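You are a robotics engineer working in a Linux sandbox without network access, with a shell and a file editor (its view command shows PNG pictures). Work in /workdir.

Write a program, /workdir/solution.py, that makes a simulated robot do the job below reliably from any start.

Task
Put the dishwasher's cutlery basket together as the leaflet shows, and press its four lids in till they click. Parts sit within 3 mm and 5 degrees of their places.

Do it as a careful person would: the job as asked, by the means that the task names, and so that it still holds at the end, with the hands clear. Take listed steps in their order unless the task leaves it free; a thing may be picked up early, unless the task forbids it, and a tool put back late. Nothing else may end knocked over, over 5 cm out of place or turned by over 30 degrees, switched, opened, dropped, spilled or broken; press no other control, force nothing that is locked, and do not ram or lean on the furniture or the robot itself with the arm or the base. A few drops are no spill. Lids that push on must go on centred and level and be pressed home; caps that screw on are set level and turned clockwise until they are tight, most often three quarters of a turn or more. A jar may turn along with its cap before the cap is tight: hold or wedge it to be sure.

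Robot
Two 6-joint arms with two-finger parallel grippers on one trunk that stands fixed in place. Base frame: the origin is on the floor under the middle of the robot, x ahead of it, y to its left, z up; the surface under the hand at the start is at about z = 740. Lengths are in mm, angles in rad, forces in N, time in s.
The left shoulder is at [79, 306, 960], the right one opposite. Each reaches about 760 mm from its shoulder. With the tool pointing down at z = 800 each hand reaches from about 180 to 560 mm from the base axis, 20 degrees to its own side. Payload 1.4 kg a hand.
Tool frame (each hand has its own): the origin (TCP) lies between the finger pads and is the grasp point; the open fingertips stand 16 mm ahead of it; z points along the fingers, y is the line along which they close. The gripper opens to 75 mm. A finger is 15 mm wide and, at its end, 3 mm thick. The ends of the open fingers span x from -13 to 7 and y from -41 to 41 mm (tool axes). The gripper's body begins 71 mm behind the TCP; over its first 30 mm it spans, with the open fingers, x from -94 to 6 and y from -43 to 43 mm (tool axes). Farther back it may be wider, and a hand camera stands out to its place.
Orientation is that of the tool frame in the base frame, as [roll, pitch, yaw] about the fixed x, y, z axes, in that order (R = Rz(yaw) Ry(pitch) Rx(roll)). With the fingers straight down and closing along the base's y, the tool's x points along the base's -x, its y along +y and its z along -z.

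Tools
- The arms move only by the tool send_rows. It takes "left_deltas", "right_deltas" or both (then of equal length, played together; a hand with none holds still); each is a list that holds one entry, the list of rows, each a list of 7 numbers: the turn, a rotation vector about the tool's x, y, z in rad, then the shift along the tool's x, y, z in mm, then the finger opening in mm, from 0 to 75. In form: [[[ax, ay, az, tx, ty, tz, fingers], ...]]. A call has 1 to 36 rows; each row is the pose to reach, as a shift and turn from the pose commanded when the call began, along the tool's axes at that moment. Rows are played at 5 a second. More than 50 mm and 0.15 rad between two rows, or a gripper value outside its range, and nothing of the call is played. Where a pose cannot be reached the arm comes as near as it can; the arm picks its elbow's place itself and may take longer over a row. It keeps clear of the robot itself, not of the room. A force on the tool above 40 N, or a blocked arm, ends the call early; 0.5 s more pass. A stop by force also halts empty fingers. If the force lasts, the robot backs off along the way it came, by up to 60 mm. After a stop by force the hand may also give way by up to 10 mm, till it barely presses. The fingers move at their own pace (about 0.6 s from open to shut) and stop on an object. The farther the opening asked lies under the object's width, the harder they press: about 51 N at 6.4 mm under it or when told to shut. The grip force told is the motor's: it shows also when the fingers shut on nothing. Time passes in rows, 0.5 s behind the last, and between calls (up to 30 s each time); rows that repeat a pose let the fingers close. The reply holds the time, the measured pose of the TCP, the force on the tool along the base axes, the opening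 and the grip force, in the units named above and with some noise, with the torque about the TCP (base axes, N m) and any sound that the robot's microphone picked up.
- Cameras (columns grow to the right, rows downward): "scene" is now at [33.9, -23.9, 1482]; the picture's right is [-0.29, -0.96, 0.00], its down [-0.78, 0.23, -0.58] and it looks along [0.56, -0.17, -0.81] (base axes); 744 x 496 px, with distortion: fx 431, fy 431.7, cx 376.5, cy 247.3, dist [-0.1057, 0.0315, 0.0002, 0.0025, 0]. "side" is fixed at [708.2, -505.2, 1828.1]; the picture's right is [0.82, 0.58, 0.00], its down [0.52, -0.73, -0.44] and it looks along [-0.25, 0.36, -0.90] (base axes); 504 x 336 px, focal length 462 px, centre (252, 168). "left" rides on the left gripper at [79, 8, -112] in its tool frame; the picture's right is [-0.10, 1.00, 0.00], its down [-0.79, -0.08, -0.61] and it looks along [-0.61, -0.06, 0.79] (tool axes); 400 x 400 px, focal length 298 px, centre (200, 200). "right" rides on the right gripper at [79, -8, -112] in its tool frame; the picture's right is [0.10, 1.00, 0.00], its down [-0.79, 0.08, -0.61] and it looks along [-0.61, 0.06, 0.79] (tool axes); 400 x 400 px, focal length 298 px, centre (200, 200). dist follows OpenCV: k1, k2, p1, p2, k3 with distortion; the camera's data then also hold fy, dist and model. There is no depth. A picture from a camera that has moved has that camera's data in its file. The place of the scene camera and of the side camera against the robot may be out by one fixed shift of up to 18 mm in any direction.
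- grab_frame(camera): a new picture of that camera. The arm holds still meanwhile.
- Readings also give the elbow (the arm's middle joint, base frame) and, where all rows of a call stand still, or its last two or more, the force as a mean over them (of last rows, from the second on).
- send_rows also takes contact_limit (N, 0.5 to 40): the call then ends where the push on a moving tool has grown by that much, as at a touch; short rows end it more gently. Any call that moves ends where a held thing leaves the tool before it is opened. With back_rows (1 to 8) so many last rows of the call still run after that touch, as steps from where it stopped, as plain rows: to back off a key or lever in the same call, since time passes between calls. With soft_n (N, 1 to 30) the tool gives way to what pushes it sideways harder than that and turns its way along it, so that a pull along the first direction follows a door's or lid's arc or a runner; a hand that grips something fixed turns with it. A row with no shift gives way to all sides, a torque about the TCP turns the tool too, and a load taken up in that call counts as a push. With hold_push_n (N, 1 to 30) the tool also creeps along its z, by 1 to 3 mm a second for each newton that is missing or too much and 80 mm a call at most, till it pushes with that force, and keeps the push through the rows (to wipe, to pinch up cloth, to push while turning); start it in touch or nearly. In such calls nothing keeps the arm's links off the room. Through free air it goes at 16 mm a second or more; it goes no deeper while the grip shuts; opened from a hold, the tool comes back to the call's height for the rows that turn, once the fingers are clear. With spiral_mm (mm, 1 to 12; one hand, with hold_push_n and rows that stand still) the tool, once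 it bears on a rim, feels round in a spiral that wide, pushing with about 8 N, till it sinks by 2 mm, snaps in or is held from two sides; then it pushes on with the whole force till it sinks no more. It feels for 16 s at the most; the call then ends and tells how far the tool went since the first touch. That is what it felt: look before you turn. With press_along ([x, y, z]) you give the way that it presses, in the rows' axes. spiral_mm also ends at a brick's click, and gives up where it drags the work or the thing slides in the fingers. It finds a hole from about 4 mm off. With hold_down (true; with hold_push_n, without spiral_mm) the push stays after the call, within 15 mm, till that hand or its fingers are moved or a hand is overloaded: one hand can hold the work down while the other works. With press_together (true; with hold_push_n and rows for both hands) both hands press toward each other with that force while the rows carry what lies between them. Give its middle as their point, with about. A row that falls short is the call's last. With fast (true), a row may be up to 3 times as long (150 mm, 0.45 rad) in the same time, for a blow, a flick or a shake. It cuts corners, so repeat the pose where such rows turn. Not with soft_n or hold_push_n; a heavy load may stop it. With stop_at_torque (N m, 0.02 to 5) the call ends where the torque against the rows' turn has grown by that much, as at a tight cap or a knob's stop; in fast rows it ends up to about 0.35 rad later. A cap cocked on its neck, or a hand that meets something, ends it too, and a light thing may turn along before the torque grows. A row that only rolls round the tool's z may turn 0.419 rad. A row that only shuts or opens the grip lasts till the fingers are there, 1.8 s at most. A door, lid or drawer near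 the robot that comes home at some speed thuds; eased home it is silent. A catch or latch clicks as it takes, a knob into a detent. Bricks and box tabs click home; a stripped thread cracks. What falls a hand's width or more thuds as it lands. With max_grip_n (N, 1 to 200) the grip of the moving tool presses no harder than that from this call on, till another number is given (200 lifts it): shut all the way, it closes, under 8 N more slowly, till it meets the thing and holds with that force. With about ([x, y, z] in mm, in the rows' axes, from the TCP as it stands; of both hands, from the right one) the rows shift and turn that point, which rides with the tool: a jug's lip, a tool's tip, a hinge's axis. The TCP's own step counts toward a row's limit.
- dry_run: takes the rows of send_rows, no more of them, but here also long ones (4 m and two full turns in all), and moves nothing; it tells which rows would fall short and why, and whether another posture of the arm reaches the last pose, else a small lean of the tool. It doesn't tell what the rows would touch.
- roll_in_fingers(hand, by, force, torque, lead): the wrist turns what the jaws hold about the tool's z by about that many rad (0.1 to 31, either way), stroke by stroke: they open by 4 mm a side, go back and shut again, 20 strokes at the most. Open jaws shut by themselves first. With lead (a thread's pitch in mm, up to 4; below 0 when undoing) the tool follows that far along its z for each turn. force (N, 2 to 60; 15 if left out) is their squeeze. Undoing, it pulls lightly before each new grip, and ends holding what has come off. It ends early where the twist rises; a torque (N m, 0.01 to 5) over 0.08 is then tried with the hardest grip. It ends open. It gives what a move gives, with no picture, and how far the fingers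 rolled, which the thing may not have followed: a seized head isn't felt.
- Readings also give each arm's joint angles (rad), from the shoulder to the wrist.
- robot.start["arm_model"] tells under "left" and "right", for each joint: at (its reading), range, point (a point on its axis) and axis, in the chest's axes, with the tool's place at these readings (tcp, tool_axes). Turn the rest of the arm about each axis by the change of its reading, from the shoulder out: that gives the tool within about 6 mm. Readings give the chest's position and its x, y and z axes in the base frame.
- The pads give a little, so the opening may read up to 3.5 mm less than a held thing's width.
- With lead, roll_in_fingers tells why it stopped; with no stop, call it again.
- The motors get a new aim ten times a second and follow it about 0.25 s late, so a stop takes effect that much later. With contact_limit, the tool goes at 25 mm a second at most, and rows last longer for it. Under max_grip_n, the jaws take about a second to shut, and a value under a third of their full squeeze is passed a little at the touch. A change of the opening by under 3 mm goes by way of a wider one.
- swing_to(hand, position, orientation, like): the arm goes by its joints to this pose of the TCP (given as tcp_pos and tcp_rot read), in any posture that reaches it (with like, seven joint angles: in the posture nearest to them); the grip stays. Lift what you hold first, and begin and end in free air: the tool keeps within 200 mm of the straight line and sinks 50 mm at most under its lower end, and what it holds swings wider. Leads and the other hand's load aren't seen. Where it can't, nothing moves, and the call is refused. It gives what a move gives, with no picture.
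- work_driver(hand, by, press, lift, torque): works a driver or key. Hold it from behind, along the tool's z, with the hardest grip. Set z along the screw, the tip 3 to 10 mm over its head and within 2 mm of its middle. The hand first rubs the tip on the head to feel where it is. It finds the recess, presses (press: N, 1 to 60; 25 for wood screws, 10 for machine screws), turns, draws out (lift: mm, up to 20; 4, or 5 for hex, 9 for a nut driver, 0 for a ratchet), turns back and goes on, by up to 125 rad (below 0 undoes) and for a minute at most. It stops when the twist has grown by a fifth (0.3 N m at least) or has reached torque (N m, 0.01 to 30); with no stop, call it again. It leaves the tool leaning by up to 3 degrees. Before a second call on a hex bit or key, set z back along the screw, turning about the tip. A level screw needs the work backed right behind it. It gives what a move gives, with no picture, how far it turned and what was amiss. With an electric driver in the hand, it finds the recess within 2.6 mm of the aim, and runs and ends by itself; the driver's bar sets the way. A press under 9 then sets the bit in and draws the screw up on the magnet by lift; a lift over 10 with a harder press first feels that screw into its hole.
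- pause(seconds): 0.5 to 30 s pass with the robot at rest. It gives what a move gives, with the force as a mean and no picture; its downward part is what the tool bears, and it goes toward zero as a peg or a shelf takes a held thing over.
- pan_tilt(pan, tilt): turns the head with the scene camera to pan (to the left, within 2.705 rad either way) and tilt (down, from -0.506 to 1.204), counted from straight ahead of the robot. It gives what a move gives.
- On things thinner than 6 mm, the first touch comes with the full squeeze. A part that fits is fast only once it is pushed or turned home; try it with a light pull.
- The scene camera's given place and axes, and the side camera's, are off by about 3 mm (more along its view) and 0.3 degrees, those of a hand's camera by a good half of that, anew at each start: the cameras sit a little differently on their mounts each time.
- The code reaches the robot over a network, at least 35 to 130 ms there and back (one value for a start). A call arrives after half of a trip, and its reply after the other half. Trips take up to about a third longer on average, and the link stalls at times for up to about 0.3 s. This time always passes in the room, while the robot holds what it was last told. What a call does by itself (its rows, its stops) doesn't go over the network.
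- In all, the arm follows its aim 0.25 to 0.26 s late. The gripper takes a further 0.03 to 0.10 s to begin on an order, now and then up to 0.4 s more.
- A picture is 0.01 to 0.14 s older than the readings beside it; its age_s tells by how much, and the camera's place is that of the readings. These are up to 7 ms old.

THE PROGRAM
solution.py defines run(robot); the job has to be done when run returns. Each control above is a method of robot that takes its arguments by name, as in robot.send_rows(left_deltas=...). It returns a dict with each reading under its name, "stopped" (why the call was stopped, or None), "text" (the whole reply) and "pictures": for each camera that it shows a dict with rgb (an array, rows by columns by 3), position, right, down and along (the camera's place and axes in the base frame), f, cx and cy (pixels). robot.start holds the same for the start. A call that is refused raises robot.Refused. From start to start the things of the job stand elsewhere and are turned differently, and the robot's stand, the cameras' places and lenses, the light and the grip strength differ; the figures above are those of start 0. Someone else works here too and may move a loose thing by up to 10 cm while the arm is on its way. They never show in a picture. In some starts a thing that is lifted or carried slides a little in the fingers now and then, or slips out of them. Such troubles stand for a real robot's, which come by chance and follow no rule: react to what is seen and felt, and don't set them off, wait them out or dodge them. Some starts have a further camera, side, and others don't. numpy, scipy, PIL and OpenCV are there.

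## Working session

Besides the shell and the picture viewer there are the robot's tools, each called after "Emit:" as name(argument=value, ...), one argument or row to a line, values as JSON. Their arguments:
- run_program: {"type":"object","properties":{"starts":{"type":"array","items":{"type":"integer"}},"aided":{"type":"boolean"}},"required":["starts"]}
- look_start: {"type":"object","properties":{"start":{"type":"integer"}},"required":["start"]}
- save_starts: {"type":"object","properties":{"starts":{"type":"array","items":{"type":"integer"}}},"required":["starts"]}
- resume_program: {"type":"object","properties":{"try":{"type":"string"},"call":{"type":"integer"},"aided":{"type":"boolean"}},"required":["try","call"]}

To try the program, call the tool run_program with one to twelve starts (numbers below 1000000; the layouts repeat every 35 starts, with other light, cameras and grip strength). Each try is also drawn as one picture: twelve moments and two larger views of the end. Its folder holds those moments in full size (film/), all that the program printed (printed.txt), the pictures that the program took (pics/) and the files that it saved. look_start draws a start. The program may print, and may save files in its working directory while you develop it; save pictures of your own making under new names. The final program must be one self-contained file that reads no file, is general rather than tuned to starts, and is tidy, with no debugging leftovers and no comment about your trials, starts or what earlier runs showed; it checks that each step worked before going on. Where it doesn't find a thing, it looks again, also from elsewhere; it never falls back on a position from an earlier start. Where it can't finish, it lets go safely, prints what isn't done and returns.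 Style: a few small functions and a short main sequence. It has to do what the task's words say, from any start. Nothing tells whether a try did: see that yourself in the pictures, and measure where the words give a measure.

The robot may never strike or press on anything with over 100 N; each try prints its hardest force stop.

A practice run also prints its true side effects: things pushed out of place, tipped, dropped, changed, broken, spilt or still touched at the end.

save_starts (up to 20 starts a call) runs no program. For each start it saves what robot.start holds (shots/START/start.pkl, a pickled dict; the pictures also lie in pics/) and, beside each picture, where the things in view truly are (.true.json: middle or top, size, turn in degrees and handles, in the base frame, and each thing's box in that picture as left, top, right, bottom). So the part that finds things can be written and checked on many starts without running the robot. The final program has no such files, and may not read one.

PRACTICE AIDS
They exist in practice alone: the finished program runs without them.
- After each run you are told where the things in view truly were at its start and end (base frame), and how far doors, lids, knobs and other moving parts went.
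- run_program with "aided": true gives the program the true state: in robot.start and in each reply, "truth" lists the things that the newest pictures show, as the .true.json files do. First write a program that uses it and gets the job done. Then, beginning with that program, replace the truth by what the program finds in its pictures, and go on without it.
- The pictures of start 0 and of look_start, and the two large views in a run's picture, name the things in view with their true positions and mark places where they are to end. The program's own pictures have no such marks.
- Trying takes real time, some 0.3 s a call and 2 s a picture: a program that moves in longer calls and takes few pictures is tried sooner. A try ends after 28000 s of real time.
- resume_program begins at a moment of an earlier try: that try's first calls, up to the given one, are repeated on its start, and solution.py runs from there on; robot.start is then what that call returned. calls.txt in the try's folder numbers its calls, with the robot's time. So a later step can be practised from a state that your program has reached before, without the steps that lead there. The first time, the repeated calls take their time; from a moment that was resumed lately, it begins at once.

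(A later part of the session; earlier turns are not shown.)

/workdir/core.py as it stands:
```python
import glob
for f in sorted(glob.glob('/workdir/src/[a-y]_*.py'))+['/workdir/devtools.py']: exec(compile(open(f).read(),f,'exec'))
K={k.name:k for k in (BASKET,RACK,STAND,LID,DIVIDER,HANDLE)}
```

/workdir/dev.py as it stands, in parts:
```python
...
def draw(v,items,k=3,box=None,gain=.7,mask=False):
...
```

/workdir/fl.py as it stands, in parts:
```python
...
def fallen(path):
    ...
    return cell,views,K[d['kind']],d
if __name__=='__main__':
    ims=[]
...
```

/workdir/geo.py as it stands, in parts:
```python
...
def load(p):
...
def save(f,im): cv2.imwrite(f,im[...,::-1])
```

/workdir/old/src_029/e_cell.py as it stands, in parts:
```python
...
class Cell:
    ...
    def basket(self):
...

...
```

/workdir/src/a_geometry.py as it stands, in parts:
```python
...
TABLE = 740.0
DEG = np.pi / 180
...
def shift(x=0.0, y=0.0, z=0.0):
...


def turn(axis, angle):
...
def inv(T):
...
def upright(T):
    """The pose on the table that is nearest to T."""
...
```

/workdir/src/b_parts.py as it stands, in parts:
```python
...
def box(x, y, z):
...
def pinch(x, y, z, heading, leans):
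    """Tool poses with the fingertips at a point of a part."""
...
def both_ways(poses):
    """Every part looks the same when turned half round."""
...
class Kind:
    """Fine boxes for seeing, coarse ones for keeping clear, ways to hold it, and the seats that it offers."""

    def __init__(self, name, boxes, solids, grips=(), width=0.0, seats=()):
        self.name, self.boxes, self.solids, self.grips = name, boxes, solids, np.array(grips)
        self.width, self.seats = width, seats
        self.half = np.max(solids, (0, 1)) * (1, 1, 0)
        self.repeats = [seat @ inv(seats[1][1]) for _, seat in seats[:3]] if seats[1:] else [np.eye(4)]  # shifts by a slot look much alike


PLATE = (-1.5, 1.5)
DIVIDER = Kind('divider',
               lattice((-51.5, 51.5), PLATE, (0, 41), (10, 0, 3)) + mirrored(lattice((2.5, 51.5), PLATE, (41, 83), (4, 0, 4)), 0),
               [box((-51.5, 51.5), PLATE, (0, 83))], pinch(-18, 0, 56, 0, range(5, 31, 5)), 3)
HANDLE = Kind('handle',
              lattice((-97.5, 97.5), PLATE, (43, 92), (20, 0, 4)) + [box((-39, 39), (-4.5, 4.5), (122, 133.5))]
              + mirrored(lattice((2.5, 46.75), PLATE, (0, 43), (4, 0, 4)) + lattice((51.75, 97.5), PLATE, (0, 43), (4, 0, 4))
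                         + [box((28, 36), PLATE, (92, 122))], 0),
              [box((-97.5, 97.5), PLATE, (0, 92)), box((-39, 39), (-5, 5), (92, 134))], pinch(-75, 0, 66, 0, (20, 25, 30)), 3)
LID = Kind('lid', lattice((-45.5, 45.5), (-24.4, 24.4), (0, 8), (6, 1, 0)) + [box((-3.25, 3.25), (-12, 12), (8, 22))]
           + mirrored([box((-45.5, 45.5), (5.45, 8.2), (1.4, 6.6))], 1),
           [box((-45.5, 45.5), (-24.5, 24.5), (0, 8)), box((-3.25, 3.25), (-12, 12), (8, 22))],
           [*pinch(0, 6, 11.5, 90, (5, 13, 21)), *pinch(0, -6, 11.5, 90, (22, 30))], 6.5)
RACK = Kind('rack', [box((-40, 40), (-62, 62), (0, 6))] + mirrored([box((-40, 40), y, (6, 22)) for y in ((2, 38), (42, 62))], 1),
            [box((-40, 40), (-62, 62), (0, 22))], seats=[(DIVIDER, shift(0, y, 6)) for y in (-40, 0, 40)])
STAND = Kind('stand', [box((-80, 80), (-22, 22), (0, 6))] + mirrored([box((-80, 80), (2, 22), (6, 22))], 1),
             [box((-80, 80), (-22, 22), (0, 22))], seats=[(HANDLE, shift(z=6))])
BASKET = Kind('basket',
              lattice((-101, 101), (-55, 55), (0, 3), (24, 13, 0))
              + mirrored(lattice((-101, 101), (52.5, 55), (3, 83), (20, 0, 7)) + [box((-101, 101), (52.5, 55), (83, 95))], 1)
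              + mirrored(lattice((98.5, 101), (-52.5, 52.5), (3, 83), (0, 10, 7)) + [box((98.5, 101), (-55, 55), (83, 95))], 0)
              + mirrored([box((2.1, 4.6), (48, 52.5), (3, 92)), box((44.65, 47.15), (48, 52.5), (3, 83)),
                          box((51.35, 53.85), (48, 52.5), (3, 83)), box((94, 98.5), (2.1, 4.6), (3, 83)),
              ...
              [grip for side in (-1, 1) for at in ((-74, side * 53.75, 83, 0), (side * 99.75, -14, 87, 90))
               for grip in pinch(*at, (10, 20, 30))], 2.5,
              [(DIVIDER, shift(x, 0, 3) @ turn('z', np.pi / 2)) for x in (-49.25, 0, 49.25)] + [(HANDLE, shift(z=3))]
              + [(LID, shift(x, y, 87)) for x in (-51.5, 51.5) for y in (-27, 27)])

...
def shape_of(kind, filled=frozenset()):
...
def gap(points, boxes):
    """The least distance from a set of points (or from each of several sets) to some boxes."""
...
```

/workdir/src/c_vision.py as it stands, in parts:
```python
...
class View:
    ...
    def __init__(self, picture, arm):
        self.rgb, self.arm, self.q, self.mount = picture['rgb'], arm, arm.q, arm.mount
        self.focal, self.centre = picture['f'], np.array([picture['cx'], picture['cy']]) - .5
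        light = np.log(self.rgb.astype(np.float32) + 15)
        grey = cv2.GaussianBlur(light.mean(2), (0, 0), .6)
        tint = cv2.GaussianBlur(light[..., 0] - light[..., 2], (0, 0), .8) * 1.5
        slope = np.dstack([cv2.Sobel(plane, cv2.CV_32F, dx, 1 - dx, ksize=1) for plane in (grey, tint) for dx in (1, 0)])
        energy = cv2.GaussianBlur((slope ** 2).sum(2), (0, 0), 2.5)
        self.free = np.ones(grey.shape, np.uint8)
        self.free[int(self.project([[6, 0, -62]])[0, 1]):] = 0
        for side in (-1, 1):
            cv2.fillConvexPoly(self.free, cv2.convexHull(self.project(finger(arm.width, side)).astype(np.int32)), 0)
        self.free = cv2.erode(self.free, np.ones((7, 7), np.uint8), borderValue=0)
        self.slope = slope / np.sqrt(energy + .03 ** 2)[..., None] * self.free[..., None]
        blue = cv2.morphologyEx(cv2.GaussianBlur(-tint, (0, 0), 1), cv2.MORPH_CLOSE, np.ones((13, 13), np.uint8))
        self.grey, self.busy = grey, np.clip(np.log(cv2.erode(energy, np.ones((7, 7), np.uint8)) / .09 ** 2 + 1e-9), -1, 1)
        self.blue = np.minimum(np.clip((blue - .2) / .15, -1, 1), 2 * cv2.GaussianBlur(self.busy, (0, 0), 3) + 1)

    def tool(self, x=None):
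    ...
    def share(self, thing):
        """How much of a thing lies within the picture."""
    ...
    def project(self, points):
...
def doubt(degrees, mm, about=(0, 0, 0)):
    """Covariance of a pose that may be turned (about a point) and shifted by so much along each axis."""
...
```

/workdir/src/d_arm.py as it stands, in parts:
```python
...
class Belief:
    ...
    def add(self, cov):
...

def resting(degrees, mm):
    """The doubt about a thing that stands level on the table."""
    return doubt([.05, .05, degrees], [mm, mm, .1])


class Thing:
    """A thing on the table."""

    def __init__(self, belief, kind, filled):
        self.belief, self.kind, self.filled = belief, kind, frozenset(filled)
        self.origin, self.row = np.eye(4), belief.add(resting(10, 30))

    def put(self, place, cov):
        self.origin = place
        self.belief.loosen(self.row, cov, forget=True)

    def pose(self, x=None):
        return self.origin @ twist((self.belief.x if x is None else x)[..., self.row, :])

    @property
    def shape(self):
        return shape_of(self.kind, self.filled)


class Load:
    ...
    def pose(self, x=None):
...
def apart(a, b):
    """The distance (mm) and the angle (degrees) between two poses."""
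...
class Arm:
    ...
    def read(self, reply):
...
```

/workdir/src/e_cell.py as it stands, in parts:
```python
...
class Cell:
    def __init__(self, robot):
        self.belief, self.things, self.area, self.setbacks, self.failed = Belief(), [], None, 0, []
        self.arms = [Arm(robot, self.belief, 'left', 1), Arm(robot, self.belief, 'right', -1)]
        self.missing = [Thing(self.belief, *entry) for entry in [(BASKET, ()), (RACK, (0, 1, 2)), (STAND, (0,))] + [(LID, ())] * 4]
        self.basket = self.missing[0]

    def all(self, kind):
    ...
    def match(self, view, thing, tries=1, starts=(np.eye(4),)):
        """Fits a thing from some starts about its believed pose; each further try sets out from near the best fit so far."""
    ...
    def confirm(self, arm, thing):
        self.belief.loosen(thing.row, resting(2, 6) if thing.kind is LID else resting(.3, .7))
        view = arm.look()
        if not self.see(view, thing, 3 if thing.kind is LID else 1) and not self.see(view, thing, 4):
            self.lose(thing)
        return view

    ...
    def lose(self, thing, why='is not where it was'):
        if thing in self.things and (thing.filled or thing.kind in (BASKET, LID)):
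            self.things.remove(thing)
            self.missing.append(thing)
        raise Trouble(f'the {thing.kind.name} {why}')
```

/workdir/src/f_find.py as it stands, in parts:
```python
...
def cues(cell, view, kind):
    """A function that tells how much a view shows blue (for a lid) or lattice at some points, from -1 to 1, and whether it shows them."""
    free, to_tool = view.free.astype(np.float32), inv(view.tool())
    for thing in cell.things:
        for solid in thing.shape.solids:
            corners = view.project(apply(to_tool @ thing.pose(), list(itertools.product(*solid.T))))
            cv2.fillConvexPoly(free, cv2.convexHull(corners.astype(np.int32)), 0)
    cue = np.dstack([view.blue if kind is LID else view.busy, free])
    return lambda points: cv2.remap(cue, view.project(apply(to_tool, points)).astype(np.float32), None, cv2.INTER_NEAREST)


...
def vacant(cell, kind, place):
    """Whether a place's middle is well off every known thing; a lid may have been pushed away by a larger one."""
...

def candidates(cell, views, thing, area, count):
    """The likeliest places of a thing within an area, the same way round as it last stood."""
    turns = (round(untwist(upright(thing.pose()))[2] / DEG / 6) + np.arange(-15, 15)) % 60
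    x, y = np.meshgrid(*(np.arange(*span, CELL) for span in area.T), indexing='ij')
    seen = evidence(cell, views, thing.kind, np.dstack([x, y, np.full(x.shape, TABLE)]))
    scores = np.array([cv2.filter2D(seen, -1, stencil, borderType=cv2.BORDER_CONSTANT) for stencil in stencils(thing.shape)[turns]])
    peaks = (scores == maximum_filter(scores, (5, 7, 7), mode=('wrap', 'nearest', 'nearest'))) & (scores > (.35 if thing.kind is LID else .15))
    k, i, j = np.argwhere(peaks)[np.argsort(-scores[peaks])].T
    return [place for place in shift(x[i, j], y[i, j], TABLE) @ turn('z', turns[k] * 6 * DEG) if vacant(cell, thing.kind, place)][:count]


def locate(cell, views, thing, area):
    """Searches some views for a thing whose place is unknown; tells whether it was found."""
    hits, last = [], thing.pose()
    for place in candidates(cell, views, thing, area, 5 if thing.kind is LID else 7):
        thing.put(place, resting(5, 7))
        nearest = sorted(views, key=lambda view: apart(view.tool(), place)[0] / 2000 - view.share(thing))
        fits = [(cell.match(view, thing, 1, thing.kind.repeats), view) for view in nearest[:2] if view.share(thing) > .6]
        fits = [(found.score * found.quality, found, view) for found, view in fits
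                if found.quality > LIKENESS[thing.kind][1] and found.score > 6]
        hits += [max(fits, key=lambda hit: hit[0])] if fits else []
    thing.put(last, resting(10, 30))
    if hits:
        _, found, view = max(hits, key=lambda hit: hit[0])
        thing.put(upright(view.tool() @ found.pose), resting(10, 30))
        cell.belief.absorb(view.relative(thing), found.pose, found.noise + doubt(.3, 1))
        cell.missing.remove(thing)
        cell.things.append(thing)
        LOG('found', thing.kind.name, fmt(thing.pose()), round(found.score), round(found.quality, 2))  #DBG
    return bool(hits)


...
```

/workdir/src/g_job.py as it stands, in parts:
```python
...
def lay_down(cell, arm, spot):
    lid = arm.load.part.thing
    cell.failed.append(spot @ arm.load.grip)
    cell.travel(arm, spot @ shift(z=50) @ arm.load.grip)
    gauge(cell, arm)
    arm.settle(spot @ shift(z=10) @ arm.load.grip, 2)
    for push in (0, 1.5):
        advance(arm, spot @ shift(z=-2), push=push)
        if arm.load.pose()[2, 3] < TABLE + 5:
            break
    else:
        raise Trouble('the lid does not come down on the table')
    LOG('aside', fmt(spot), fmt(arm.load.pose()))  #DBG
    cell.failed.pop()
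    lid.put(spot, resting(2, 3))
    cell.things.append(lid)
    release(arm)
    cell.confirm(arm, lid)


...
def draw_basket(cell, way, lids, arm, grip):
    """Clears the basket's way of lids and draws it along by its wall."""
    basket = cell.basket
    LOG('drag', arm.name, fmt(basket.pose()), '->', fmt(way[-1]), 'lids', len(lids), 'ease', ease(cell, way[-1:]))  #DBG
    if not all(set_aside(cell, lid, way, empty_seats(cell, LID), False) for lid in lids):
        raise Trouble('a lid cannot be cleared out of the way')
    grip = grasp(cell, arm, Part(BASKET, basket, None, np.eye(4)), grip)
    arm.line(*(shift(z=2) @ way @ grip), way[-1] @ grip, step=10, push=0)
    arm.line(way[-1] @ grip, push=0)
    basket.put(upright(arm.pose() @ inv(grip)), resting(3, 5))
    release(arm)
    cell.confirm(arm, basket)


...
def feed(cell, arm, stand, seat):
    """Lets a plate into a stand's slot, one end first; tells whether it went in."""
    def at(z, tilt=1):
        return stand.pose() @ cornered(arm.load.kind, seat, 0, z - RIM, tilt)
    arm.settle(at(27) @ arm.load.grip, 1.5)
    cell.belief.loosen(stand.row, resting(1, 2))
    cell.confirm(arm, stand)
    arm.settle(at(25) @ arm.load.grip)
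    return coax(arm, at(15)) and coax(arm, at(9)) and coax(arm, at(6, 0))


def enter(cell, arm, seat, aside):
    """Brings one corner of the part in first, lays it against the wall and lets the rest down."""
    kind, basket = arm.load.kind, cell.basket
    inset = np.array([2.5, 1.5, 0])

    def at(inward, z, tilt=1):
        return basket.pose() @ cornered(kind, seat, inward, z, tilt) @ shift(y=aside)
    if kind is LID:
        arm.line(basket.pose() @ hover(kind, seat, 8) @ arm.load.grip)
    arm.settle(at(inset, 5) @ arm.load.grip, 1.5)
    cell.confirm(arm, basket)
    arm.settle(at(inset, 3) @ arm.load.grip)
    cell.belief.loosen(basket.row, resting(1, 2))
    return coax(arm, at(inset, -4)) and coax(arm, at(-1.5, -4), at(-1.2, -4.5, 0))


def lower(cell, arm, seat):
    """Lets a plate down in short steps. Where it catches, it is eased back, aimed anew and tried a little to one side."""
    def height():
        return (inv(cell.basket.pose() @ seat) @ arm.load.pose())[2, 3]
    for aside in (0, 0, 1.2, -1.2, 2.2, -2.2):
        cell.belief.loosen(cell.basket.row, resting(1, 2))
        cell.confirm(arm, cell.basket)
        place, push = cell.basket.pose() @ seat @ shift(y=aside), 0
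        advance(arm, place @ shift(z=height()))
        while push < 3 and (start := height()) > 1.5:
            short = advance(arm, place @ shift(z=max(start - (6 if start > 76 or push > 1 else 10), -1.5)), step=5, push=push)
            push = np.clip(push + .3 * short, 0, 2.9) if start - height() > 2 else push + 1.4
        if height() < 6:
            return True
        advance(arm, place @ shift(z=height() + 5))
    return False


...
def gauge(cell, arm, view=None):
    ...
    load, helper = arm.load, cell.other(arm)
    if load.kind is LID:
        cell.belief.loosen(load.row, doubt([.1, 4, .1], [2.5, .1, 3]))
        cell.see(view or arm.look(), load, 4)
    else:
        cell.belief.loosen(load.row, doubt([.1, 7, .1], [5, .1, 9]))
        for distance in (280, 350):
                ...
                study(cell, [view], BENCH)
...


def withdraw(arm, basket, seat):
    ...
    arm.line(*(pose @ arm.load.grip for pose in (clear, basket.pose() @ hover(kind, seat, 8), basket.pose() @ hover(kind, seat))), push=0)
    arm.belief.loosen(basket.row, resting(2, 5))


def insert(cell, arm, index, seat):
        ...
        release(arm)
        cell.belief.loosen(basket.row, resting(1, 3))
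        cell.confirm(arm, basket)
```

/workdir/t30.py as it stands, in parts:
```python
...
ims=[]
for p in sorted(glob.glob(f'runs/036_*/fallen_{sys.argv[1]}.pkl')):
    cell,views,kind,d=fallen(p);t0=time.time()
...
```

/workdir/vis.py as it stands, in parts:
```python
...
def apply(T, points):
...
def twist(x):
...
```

View /workdir/v/a.png

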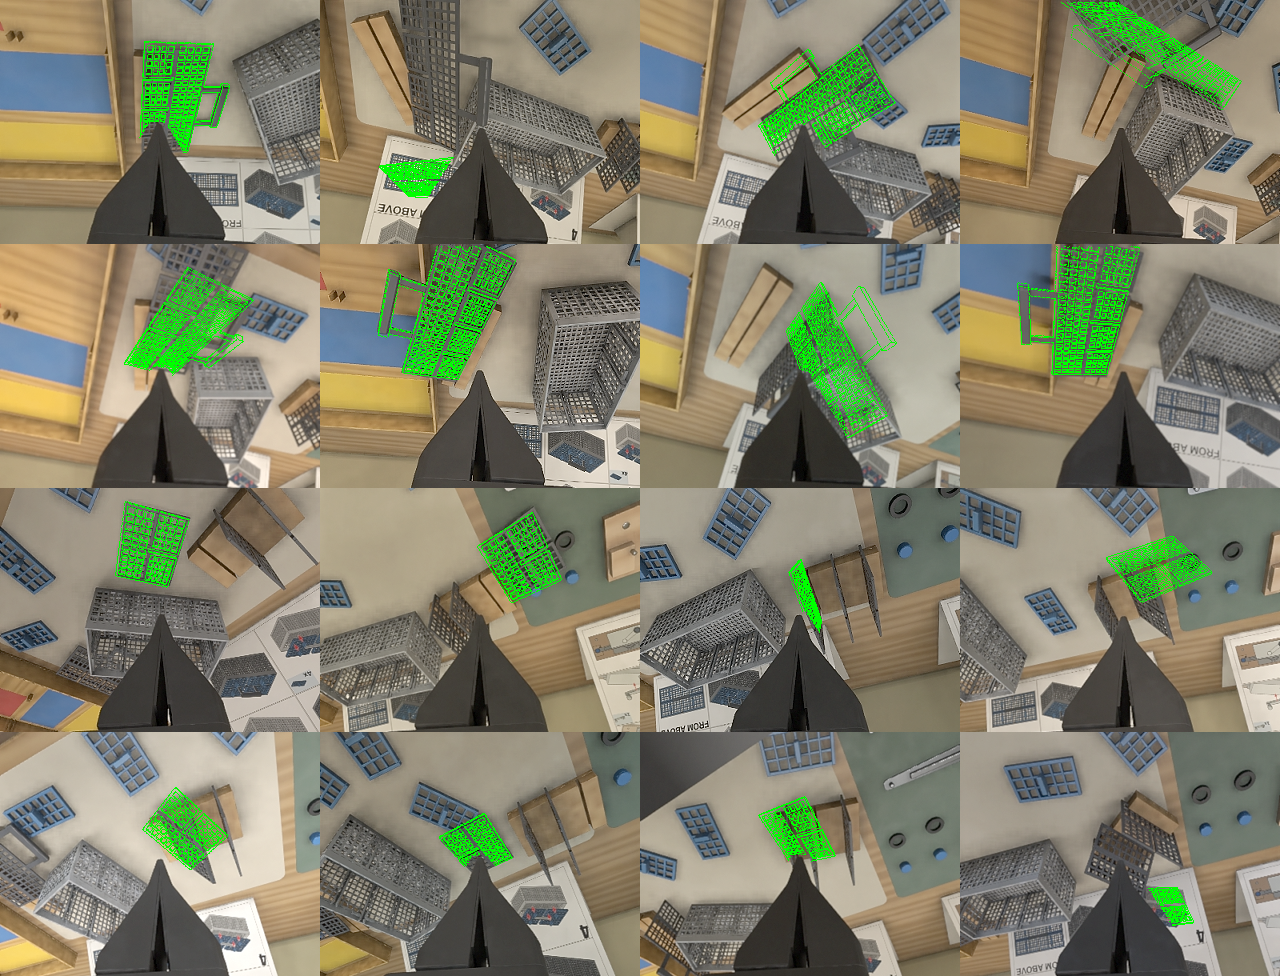

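```bash
cd /workdir && cat > t41.py <<'E'
from fl import *
def darkness(v):
    light=cv2.morphologyEx(np.log(v.rgb.max(2).astype(np.float32)+15),cv2.MORPH_OPEN,np.ones((9,9),np.uint8))
    dark=np.clip((np.percentile(light[v.free>0],70)-cv2.GaussianBlur(light,(0,0),1))/.25-1,-1,1)
    return np.minimum(dark,2*cv2.GaussianBlur(v.busy,(0,0),3)+1)
def cues(cell, view):
    free, to_tool = view.free.astype(np.float32), inv(view.tool())
    for thing in cell.things:
        for solid in thing.shape.solids[int(thing.kind in (RACK,STAND)):]:
            corners = view.project(apply(to_tool @ thing.pose(), list(itertools.product(*solid.T))))
            cv2.fillConvexPoly(free, cv2.convexHull(corners.astype(np.int32)), 0)
    cue = darkness(view)*free
    return lambda points: cv2.remap(cue, view.project(apply(to_tool, points)).astype(np.float32), None, cv2.INTER_NEAREST)
def tumbles(cell, views, kind, last, W=.4,N=20000):
    random, seen = np.random.default_rng(cell.setbacks), [cues(cell, view) for view in views]
    middle=shift(z=kind.solids[0][1,2]/2)
    spots = random.uniform(-1,1,(900, 1, 3)) * (kind.half[0]+12, 0, 110)
    gaps = gap(apply(middle,spots), np.array(kind.boxes))
    on, off = spots[gaps < 1.5, 0][:90], spots[(gaps > 5) & (gaps < 11), 0][:90]
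    def merit(poses):
        pts=apply(poses,on);low=pts[...,2].min(-1)-TABLE
        return sum(cue(pts).mean(-1) - W * cue(apply(poses, off)).mean(-1) for cue in seen)/len(seen) + np.minimum(low,0)/30 - (np.linalg.norm(poses[:,:2,3]-last[:2,3],axis=1)/200)**4
    poses = upright(last) @ shift(*random.normal(0, 45, (2,N))) @ turn('z',random.normal(0,.5,N)) @ turn('y',random.normal(0,.15,N)) @ turn('x',random.uniform(-1.8,1.8,N))
    poses = shift(z=TABLE - apply(poses, on)[..., 2].min(1) + random.exponential(15, N)) @ poses
    poses=poses[np.argsort(-merit(poses))[:300]]
    for size in np.geomspace(.8, .08, 30):
        trials = poses[:,None] @ twist(random.normal(size=(len(poses)*12, 6)) * size * (.25, .25, .25, 15, 15, 15)).reshape(-1,12,4,4)
        trials[:,0]=poses
        m=merit(trials.reshape(-1,4,4)).reshape(-1,12)
        poses=trials[np.arange(len(poses)),m.argmax(1)][np.argsort(-m.max(1))[:int(len(poses)*.96)]]
    picks=[]
    for p in poses:
        if all(apart(p,q)[0]>12 or abs(p[:3,1]@q[:3,1])<.97 or p[:3,2]@q[:3,2]<.9 for q in picks): picks.append(p)
    picks=np.array(picks[:10])
    return picks @ inv(middle),merit(picks)
if __name__=='__main__':
  ims=[]
  for p in sorted(glob.glob(f'runs/036_*/fallen_{sys.argv[1]}.pkl')):
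    cell,views,kind,d=fallen(p);t0=time.time()
    P,m=tumbles(cell,views,kind,d['last']);mid=(0,0,kind.solids[-1][1,2]/2)
    desc=lambda q:f'{apply(q,mid).round(0)} {np.degrees(np.arccos(q[2,2])):.0f}'
    th=Thing(cell.belief,kind,());hits=[]
    for i,q in enumerate(P):
        th.put(q,doubt(5,5,mid))
        near=sorted(views,key=lambda v:-v.share(th)*abs((inv(q)@v.tool()@v.mount)[1,3])/apart(q,v.tool()@v.mount)[0]**2)
        for v in near[:2]:
            f=cell.match(v,th,3);hits.append((f.score*f.quality,i,f,v))
    hits.sort(key=lambda h:-h[0])
    print(p[14:-18],[(t['centre'],t['tilt']) for t in d['truth'] if t['tilt']>3],f'{time.time()-t0:.0f}s',*[f'#{i} {desc(v.tool()@f.pose)} s{f.score:.0f} q{f.quality:.2f}|' for _,i,f,v in hits[:3]],flush=True)
    _,_,f,v=hits[0];ims.append(draw(v,[(shape_of(kind),f.pose)],k=.8))
  save(f'v/{sys.argv[1]}.png',np.vstack([np.hstack(ims[i:i+4]) for i in range(0,len(ims),4)]))
E
cat > r41.sh <<'E'
(python3 t41.py handle > v/h.txt & python3 t41.py divider > v/d.txt; wait); cat v/h.txt v/d.txt | tr -s ' '; python3 -c "
import cv2,numpy as np
cv2.imwrite('v/a.png',np.vstack([cv2.imread('v/handle.png'),cv2.imread('v/divider.png')]))"
E
bash r41.sh
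```

```text
1 [([450.0, -254.0, 757.0], 101)] 6s #0 [ 451. -254. 759.] 101 s49 q0.51| #0 [ 449. -253. 759.] 102 s26 q0.41| #1 [ 451. -294. 766.] 80 s14 q0.14|
1015 [([485.0, -249.0, 801.0], 55)] 9s #5 [ 482. -252. 800.] 54 s38 q0.42| #6 [ 499. -248. 805.] 54 s24 q0.26| #5 [ 481. -253. 799.] 55 s17 q0.32|
1021 [([417.0, -139.0, 791.0], 41)] 8s #0 [ 416. -138. 789.] 41 s57 q0.54| #4 [ 416. -138. 789.] 41 s52 q0.48| #0 [ 416. -137. 785.] 41 s33 q0.47|
14 [([316.0, -177.0, 755.0], 81)] 8s #2 [493. -90. 781.] 76 s4 q0.11| #0 [ 503. -110. 779.] 89 s5 q0.09| #1 [494. -91. 787.] 93 s4 q0.09|
24 [([468.0, -133.0, 761.0], 96)] 4s #0 [ 478. -136. 763.] 95 s18 q0.23| #0 [ 498. -133. 757.] 94 s5 q0.07|
27 [([453.0, -344.0, 783.0], 76)] 6s #0 [ 436. -345. 783.] 75 s51 q0.48| #2 [ 436. -345. 783.] 75 s50 q0.47| #0 [ 436. -348. 782.] 75 s31 q0.41|
68 [] 5s #0 [ 417. -164. 805.] 1 s20 q0.30| #0 [ 416. -166. 803.] 1 s9 q0.26| #1 [417. -71. 799.] 50 s2 q0.03|
8 [([513.0, -283.0, 780.0], 75)] 6s #0 [ 505. -289. 780.] 74 s42 q0.41| #2 [ 506. -288. 780.] 75 s41 q0.39| #1 [ 505. -288. 780.] 74 s41 q0.39|
1/ [([341.0, 4.0, 741.0], 90)] 7s #1 [337. 5. 742.] 90 s28 q0.73| #1 [339. 7. 740.] 89 s30 q0.65| #0 [337. 5. 742.] 90 s13 q0.34|
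1015/ [([497.0, 205.0, 749.0], 90)] 4s #1 [499. 206. 746.] 90 s31 q0.70| #1 [496. 203. 749.] 90 s19 q0.53| #0 [496. 206. 760.] 91 s13 q0.27|
1021/ [] 4s #0 [512. 161. 804.] 0 s8 q0.17| #0 [518. 170. 781.] 8 s3 q0.16|
14/ [([507.0, 229.0, 796.0], 31)] 7s #6 [502. 237. 796.] 30 s10 q0.28| #5 [454. 245. 789.] 46 s2 q0.36| #7 [486. 266. 749.] 84 s4 q0.14|
24/ [([548.0, 160.0, 796.0], 31)] 7s #2 [549. 160. 795.] 30 s11 q0.25| #0 [550. 151. 785.] 122 s5 q0.10| #2 [546. 149. 785.] 28 s3 q0.16|
27/ [([556.0, 29.0, 746.0], 90)] 4s #0 [543. 25. 745.] 90 s31 q0.65| #0 [543. 25. 746.] 90 s21 q0.55| #1 [540. 25. 746.] 89 s11 q0.23|
68/ [] 4s #1 [311. 181. 759.] 67 s6 q0.32| #1 [313. 179. 752.] 74 s4 q0.17| #0 [293. 188. 796.] 58 s1 q0.04|
8/ [([486.0, 169.0, 796.0], 31)] 5s #0 [484. 164. 796.] 31 s17 q0.38| #1 [485. 164. 796.] 31 s14 q0.32| #0 [485. 165. 793.] 31 s8 q0.33|
```

View /workdir/v/a.png

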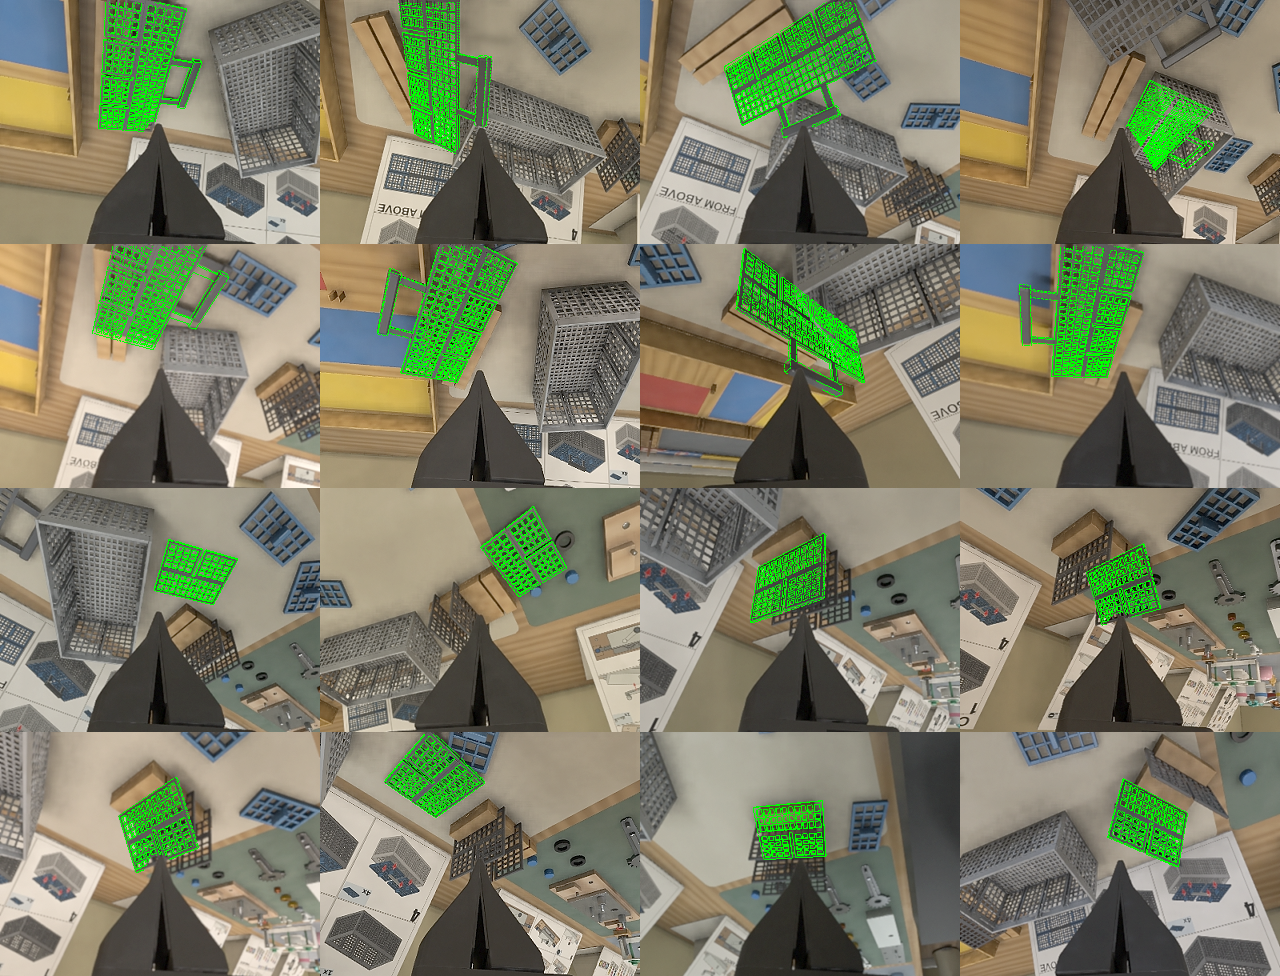

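```bash
cd /workdir && python3 - <<'E'
import re
def sub(f,*pairs):
    s=open('src/'+f).read()
    for a,b in pairs:
        assert s.count(a)>=1,(f,a)
        s=s.replace(a,b)
    open('src/'+f,'w').write(s)

sub('b_parts.py',
('''    """Fine boxes for seeing, coarse ones for keeping clear, ways to hold it, and the seats that it offers."""

    def __init__(self, name, boxes, solids, grips=(), width=0.0, seats=()):
        self.name, self.boxes, self.solids, self.grips = name, boxes, solids, np.array(grips)
        self.width, self.seats = width, seats
        self.half = np.max(solids, (0, 1)) * (1, 1, 0)
        self.repeats = [seat @ inv(seats[1][1]) for _, seat in seats[:3]] if seats[1:] else [np.eye(4)]  # shifts by a slot look much alike
''','''    """Fine boxes for seeing, coarse ones for keeping clear, ways to hold it, the seats that it offers, and shifts that look much alike."""

    def __init__(self, name, boxes, solids, grips=(), widths=(), seats=(), repeats=()):
        self.name, self.boxes, self.solids, self.grips, self.seats = name, boxes, solids, np.array(grips), seats
        self.widths = widths  # between fingers that close along its x, y or z
        self.half, self.middle = np.max(solids, (0, 1)) * (1, 1, 0), np.mean(solids[0], 0)
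        self.repeats = [np.eye(4)] + [shift(*sign * np.array(step)) for step in repeats for sign in (-1, 1)]
'''),
("PLATE = (-1.5, 1.5)","PLATE, MESH = (-1.5, 1.5), [(9.5, 0, 0), (0, 0, 9.5)]"),
("range(5, 31, 5)), 3)","range(5, 31, 5)), (49, 3), repeats=MESH)"),
("[box((-97.5, 97.5), PLATE, (0, 92)), box((-39, 39), (-5, 5), (92, 134))], pinch(-75, 0, 66, 0, (20, 25, 30)), 3)",
 "[box((-97.5, 97.5), PLATE, (0, 92)), box((-39, 39), (-5, 5), (92, 134))],\n              pinch(-75, 0, 66, 0, (20, 25, 30)), (0, 3, 11.5), repeats=MESH)\nPLATES = DIVIDER, HANDLE"),
("(22, 30))], 6.5)","(22, 30))], (6.5, 24))"),
("for y in (-40, 0, 40)])","for y in (-40, 0, 40)], repeats=[(0, 40, 0)])"),
("(10, 20, 30))], 2.5,","(10, 20, 30))], (2.5, 2.5),"),
("for y in (-27, 27)])","for y in (-27, 27)], [(49.25, 0, 0)])"))

sub('c_vision.py',
('''        self.blue = np.minimum(np.clip((blue - .2) / .15, -1, 1), 2 * cv2.GaussianBlur(self.busy, (0, 0), 3) + 1)
''','''        bars = cv2.GaussianBlur(cv2.morphologyEx(light.max(2), cv2.MORPH_OPEN, np.ones((9, 9), np.uint8)), (0, 0), 1)
        cues = (blue - .2) / .15, (np.percentile(bars[self.free > 0], 70) - bars) / .25 - 1
        self.blue, self.dark = np.minimum(np.clip(cues, -1, 1), 2 * cv2.GaussianBlur(self.busy, (0, 0), 3) + 1)
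'''))

sub('d_arm.py',
('''def resting(degrees, mm):
    """The doubt about a thing that stands level on the table."""
    return doubt([.05, .05, degrees], [mm, mm, .1])


class Thing:
    """A thing on the table."""

    def __init__(self, belief, kind, filled):
        self.belief, self.kind, self.filled = belief, kind, frozenset(filled)
        self.origin, self.row = np.eye(4), belief.add(resting(10, 30))

    def put(self, place, cov):
        self.origin = place
        self.belief.loosen(self.row, cov, forget=True)
''','''class Thing:
    """A thing on the table. Only a plate that has fallen may be off level."""

    def __init__(self, belief, kind, filled=()):
        self.belief, self.kind, self.filled = belief, kind, frozenset(filled)
        self.origin, self.row = np.eye(4), belief.add(doubt(1, 1))

    def put(self, place, degrees=10, mm=30):
        self.origin = place if self.kind in PLATES else upright(place)
        self.loosen(degrees, mm, forget=True)

    def loosen(self, degrees, mm, forget=False):
        cov = doubt(degrees, mm, self.kind.middle) if self.kind in PLATES else doubt([.05, .05, degrees], [mm, mm, .1])
        self.belief.loosen(self.row, cov, forget)
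'''),
('''    def pose(self, x=None):
        return self.arm.pose(x) @ twist(''','''    def loosen(self, degrees, mm):
        self.arm.belief.loosen(self.row, doubt([.1, degrees, .1], np.array([1, 0, 1]) * mm + (0, .1, 0)))

    def pose(self, x=None):
        return self.arm.pose(x) @ twist('''))

sub('e_cell.py',
("self.belief.loosen(thing.row, resting(2, 6) if thing.kind is LID else resting(.3, .7))","thing.loosen(*((2, 6) if thing.kind is LID else (.3, .7)))"),
("(thing.filled or thing.kind in (BASKET, LID))","(thing.filled or thing.kind not in (RACK, STAND))"),
("[(BASKET, ()), (RACK, (0, 1, 2)), (STAND, (0,))] + [(LID, ())] * 4]","[(BASKET,), (RACK, (0, 1, 2)), (STAND, (0,))] + [(LID,)] * 4]"))

sub('f_find.py',
('''    """A function that tells how much a view shows blue (for a lid) or lattice at some points, from -1 to 1, and whether it shows them."""''',
 '''    """A function that tells for some points how much a view looks like a kind there, from -1 to 1, and whether it shows them."""'''),
("view.blue if kind is LID else view.busy","view.blue if kind is LID else view.dark if kind in PLATES else view.busy"),
('''def locate(cell''','''def tumbles(cell, views, plate, count=20000):
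    """The likeliest poses of a plate that has tipped over where it fell: random ones are improved, and the poorer ones dropped."""
    random, kind, last = np.random.default_rng(cell.setbacks), plate.kind, upright(plate.pose())
    seen, spots = [cues(cell, view, kind) for view in views], random.uniform(-1, 1, (900, 3)) * (kind.half[0] + 12, 0, 110)
    gaps = gap(spots[:, None] + kind.middle, np.array(kind.boxes))
    on, around = spots[gaps < 1.5][:90], spots[np.abs(gaps - 8) < 3][:90]

    def merit(poses):
        fill, rim = (np.mean([cue(apply(poses, points)).prod(-1).mean(-1) for cue in seen], 0) for points in (on, around))
        sunk = np.maximum(TABLE - apply(poses, on)[..., 2].min(1), 0)
        return fill - .4 * rim - sunk / 30 - (apart(poses, last)[0] / (200 + 30 * cell.setbacks)) ** 4
    poses = last @ shift(*random.normal(0, 45 + 10 * cell.setbacks, (2, count))) @ twist(random.normal(size=(count, 6)) * (0, .15, .5, 0, 0, 0))
    poses = poses @ turn('x', random.uniform(-1.8, 1.8, count))
    poses = shift(z=TABLE - apply(poses, on)[..., 2].min(1) + random.exponential(15, count)) @ poses
    poses = poses[np.argsort(-merit(poses))[:300]]
    for size in np.geomspace(.8, .08, 30):
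        trials = poses[:, None] @ twist(random.normal(size=(len(poses), 12, 6)) * size * np.outer(np.arange(12) > 0, [.25] * 3 + [15] * 3))
        merits = merit(trials.reshape(-1, 4, 4)).reshape(-1, 12)
        poses = trials[np.arange(len(poses)), merits.argmax(1)][np.argsort(-merits.max(1))[:int(.96 * len(poses))]]
    picks = []
    for pose in poses:
        if all(apart(way, pose)[0] > 12 or apart(way, pose)[1] > 15 for way in both_ways(np.reshape(picks, (-1, 4, 4)))):
            picks.append(pose)
    return picks[:10] @ shift(*-kind.middle)


def locate(cell'''),
('''    for place in candidates(cell, views, thing, area, 5 if thing.kind is LID else 7):
        thing.put(place, resting(5, 7))
        nearest = sorted(views, key=lambda view: apart(view.tool(), place)[0] / 2000 - view.share(thing))
''','''    for place in tumbles(cell, views, thing) if thing.kind in PLATES else candidates(cell, views, thing, area):
        thing.put(place, 5, 7)
        nearest = sorted(views, key=lambda view: apart(view.tool(), place)[0] / 2000 - view.share(thing))
'''),
("def candidates(cell, views, thing, area, count):","def candidates(cell, views, thing, area):"),
("    return [place for place in shift(x[i, j], y[i, j], TABLE) @ turn('z', turns[k] * 6 * DEG) if vacant(cell, thing.kind, place)][:count]",
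 "    places = shift(x[i, j], y[i, j], TABLE) @ turn('z', turns[k] * 6 * DEG)\n    return [place for place in places if vacant(cell, thing.kind, place)][:5 if thing.kind is LID else 7]"),
("thing.put(last, resting(10, 30))","thing.put(last)"),
("thing.put(upright(view.tool() @ found.pose), resting(10, 30))","thing.put(view.tool() @ found.pose)"))

sub('g_job.py',
("lid.put(spot, resting(2, 3))","lid.put(spot, 2, 3)"),
("basket.put(upright(arm.pose() @ inv(grip)), resting(3, 5))","basket.put(arm.pose() @ inv(grip), 3, 5)"),
("cell.belief.loosen(stand.row, resting(1, 2))","stand.loosen(1, 2)"),
("cell.belief.loosen(basket.row, resting(1, 2))","basket.loosen(1, 2)"),
("cell.belief.loosen(cell.basket.row, resting(1, 2))","cell.basket.loosen(1, 2)"),
("arm.belief.loosen(basket.row, resting(2, 5))","basket.loosen(2, 5)"),
("cell.belief.loosen(basket.row, resting(1, 3))","basket.loosen(1, 3)"),
("cell.belief.loosen(load.row, doubt([.1, 4, .1], [2.5, .1, 3]))","load.loosen(4, (2.5, 0, 3))"),
("cell.belief.loosen(load.row, doubt([.1, 7, .1], [5, .1, 9]))","load.loosen(7, (5, 0, 9))"))
E
grep -n "resting\|\.width\b" src/*.py | grep -v "arm.width\|self.width"; python3 -c "
from scipy.spatial.transform import Rotation; import numpy as np,scipy; print(scipy.__version__); print(Rotation.from_rotvec(np.zeros((2,3,3))).as_matrix().shape)"
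```

```text
src/g_job.py:44:    return 24.0 if crosswise(kind, grip) else kind.width
src/h_main.py:47:                arm.load.part.thing.put(upright(arm.load.pose()), resting(10, 30))
1.16.1Traceback (most recent call last):
  File "<string>", line 2, in <module>
    from scipy.spatial.transform import Rotation; import numpy as np,scipy; print(scipy.__version__); print(Rotation.from_rotvec(np.zeros((2,3,3))).as_matrix().shape)
                                                                                                            ~~~~~~~~~~~~~~~~~~~~^^^^^^^^^^^^^^^^^^^
  File "scipy/spatial/transform/_rotation.pyx", line 1280, in scipy.spatial.transform._rotation.Rotation.from_rotvec
ValueError: Expected `rot_vec` to have shape (3,) or (N, 3), got (2, 3, 3)
```

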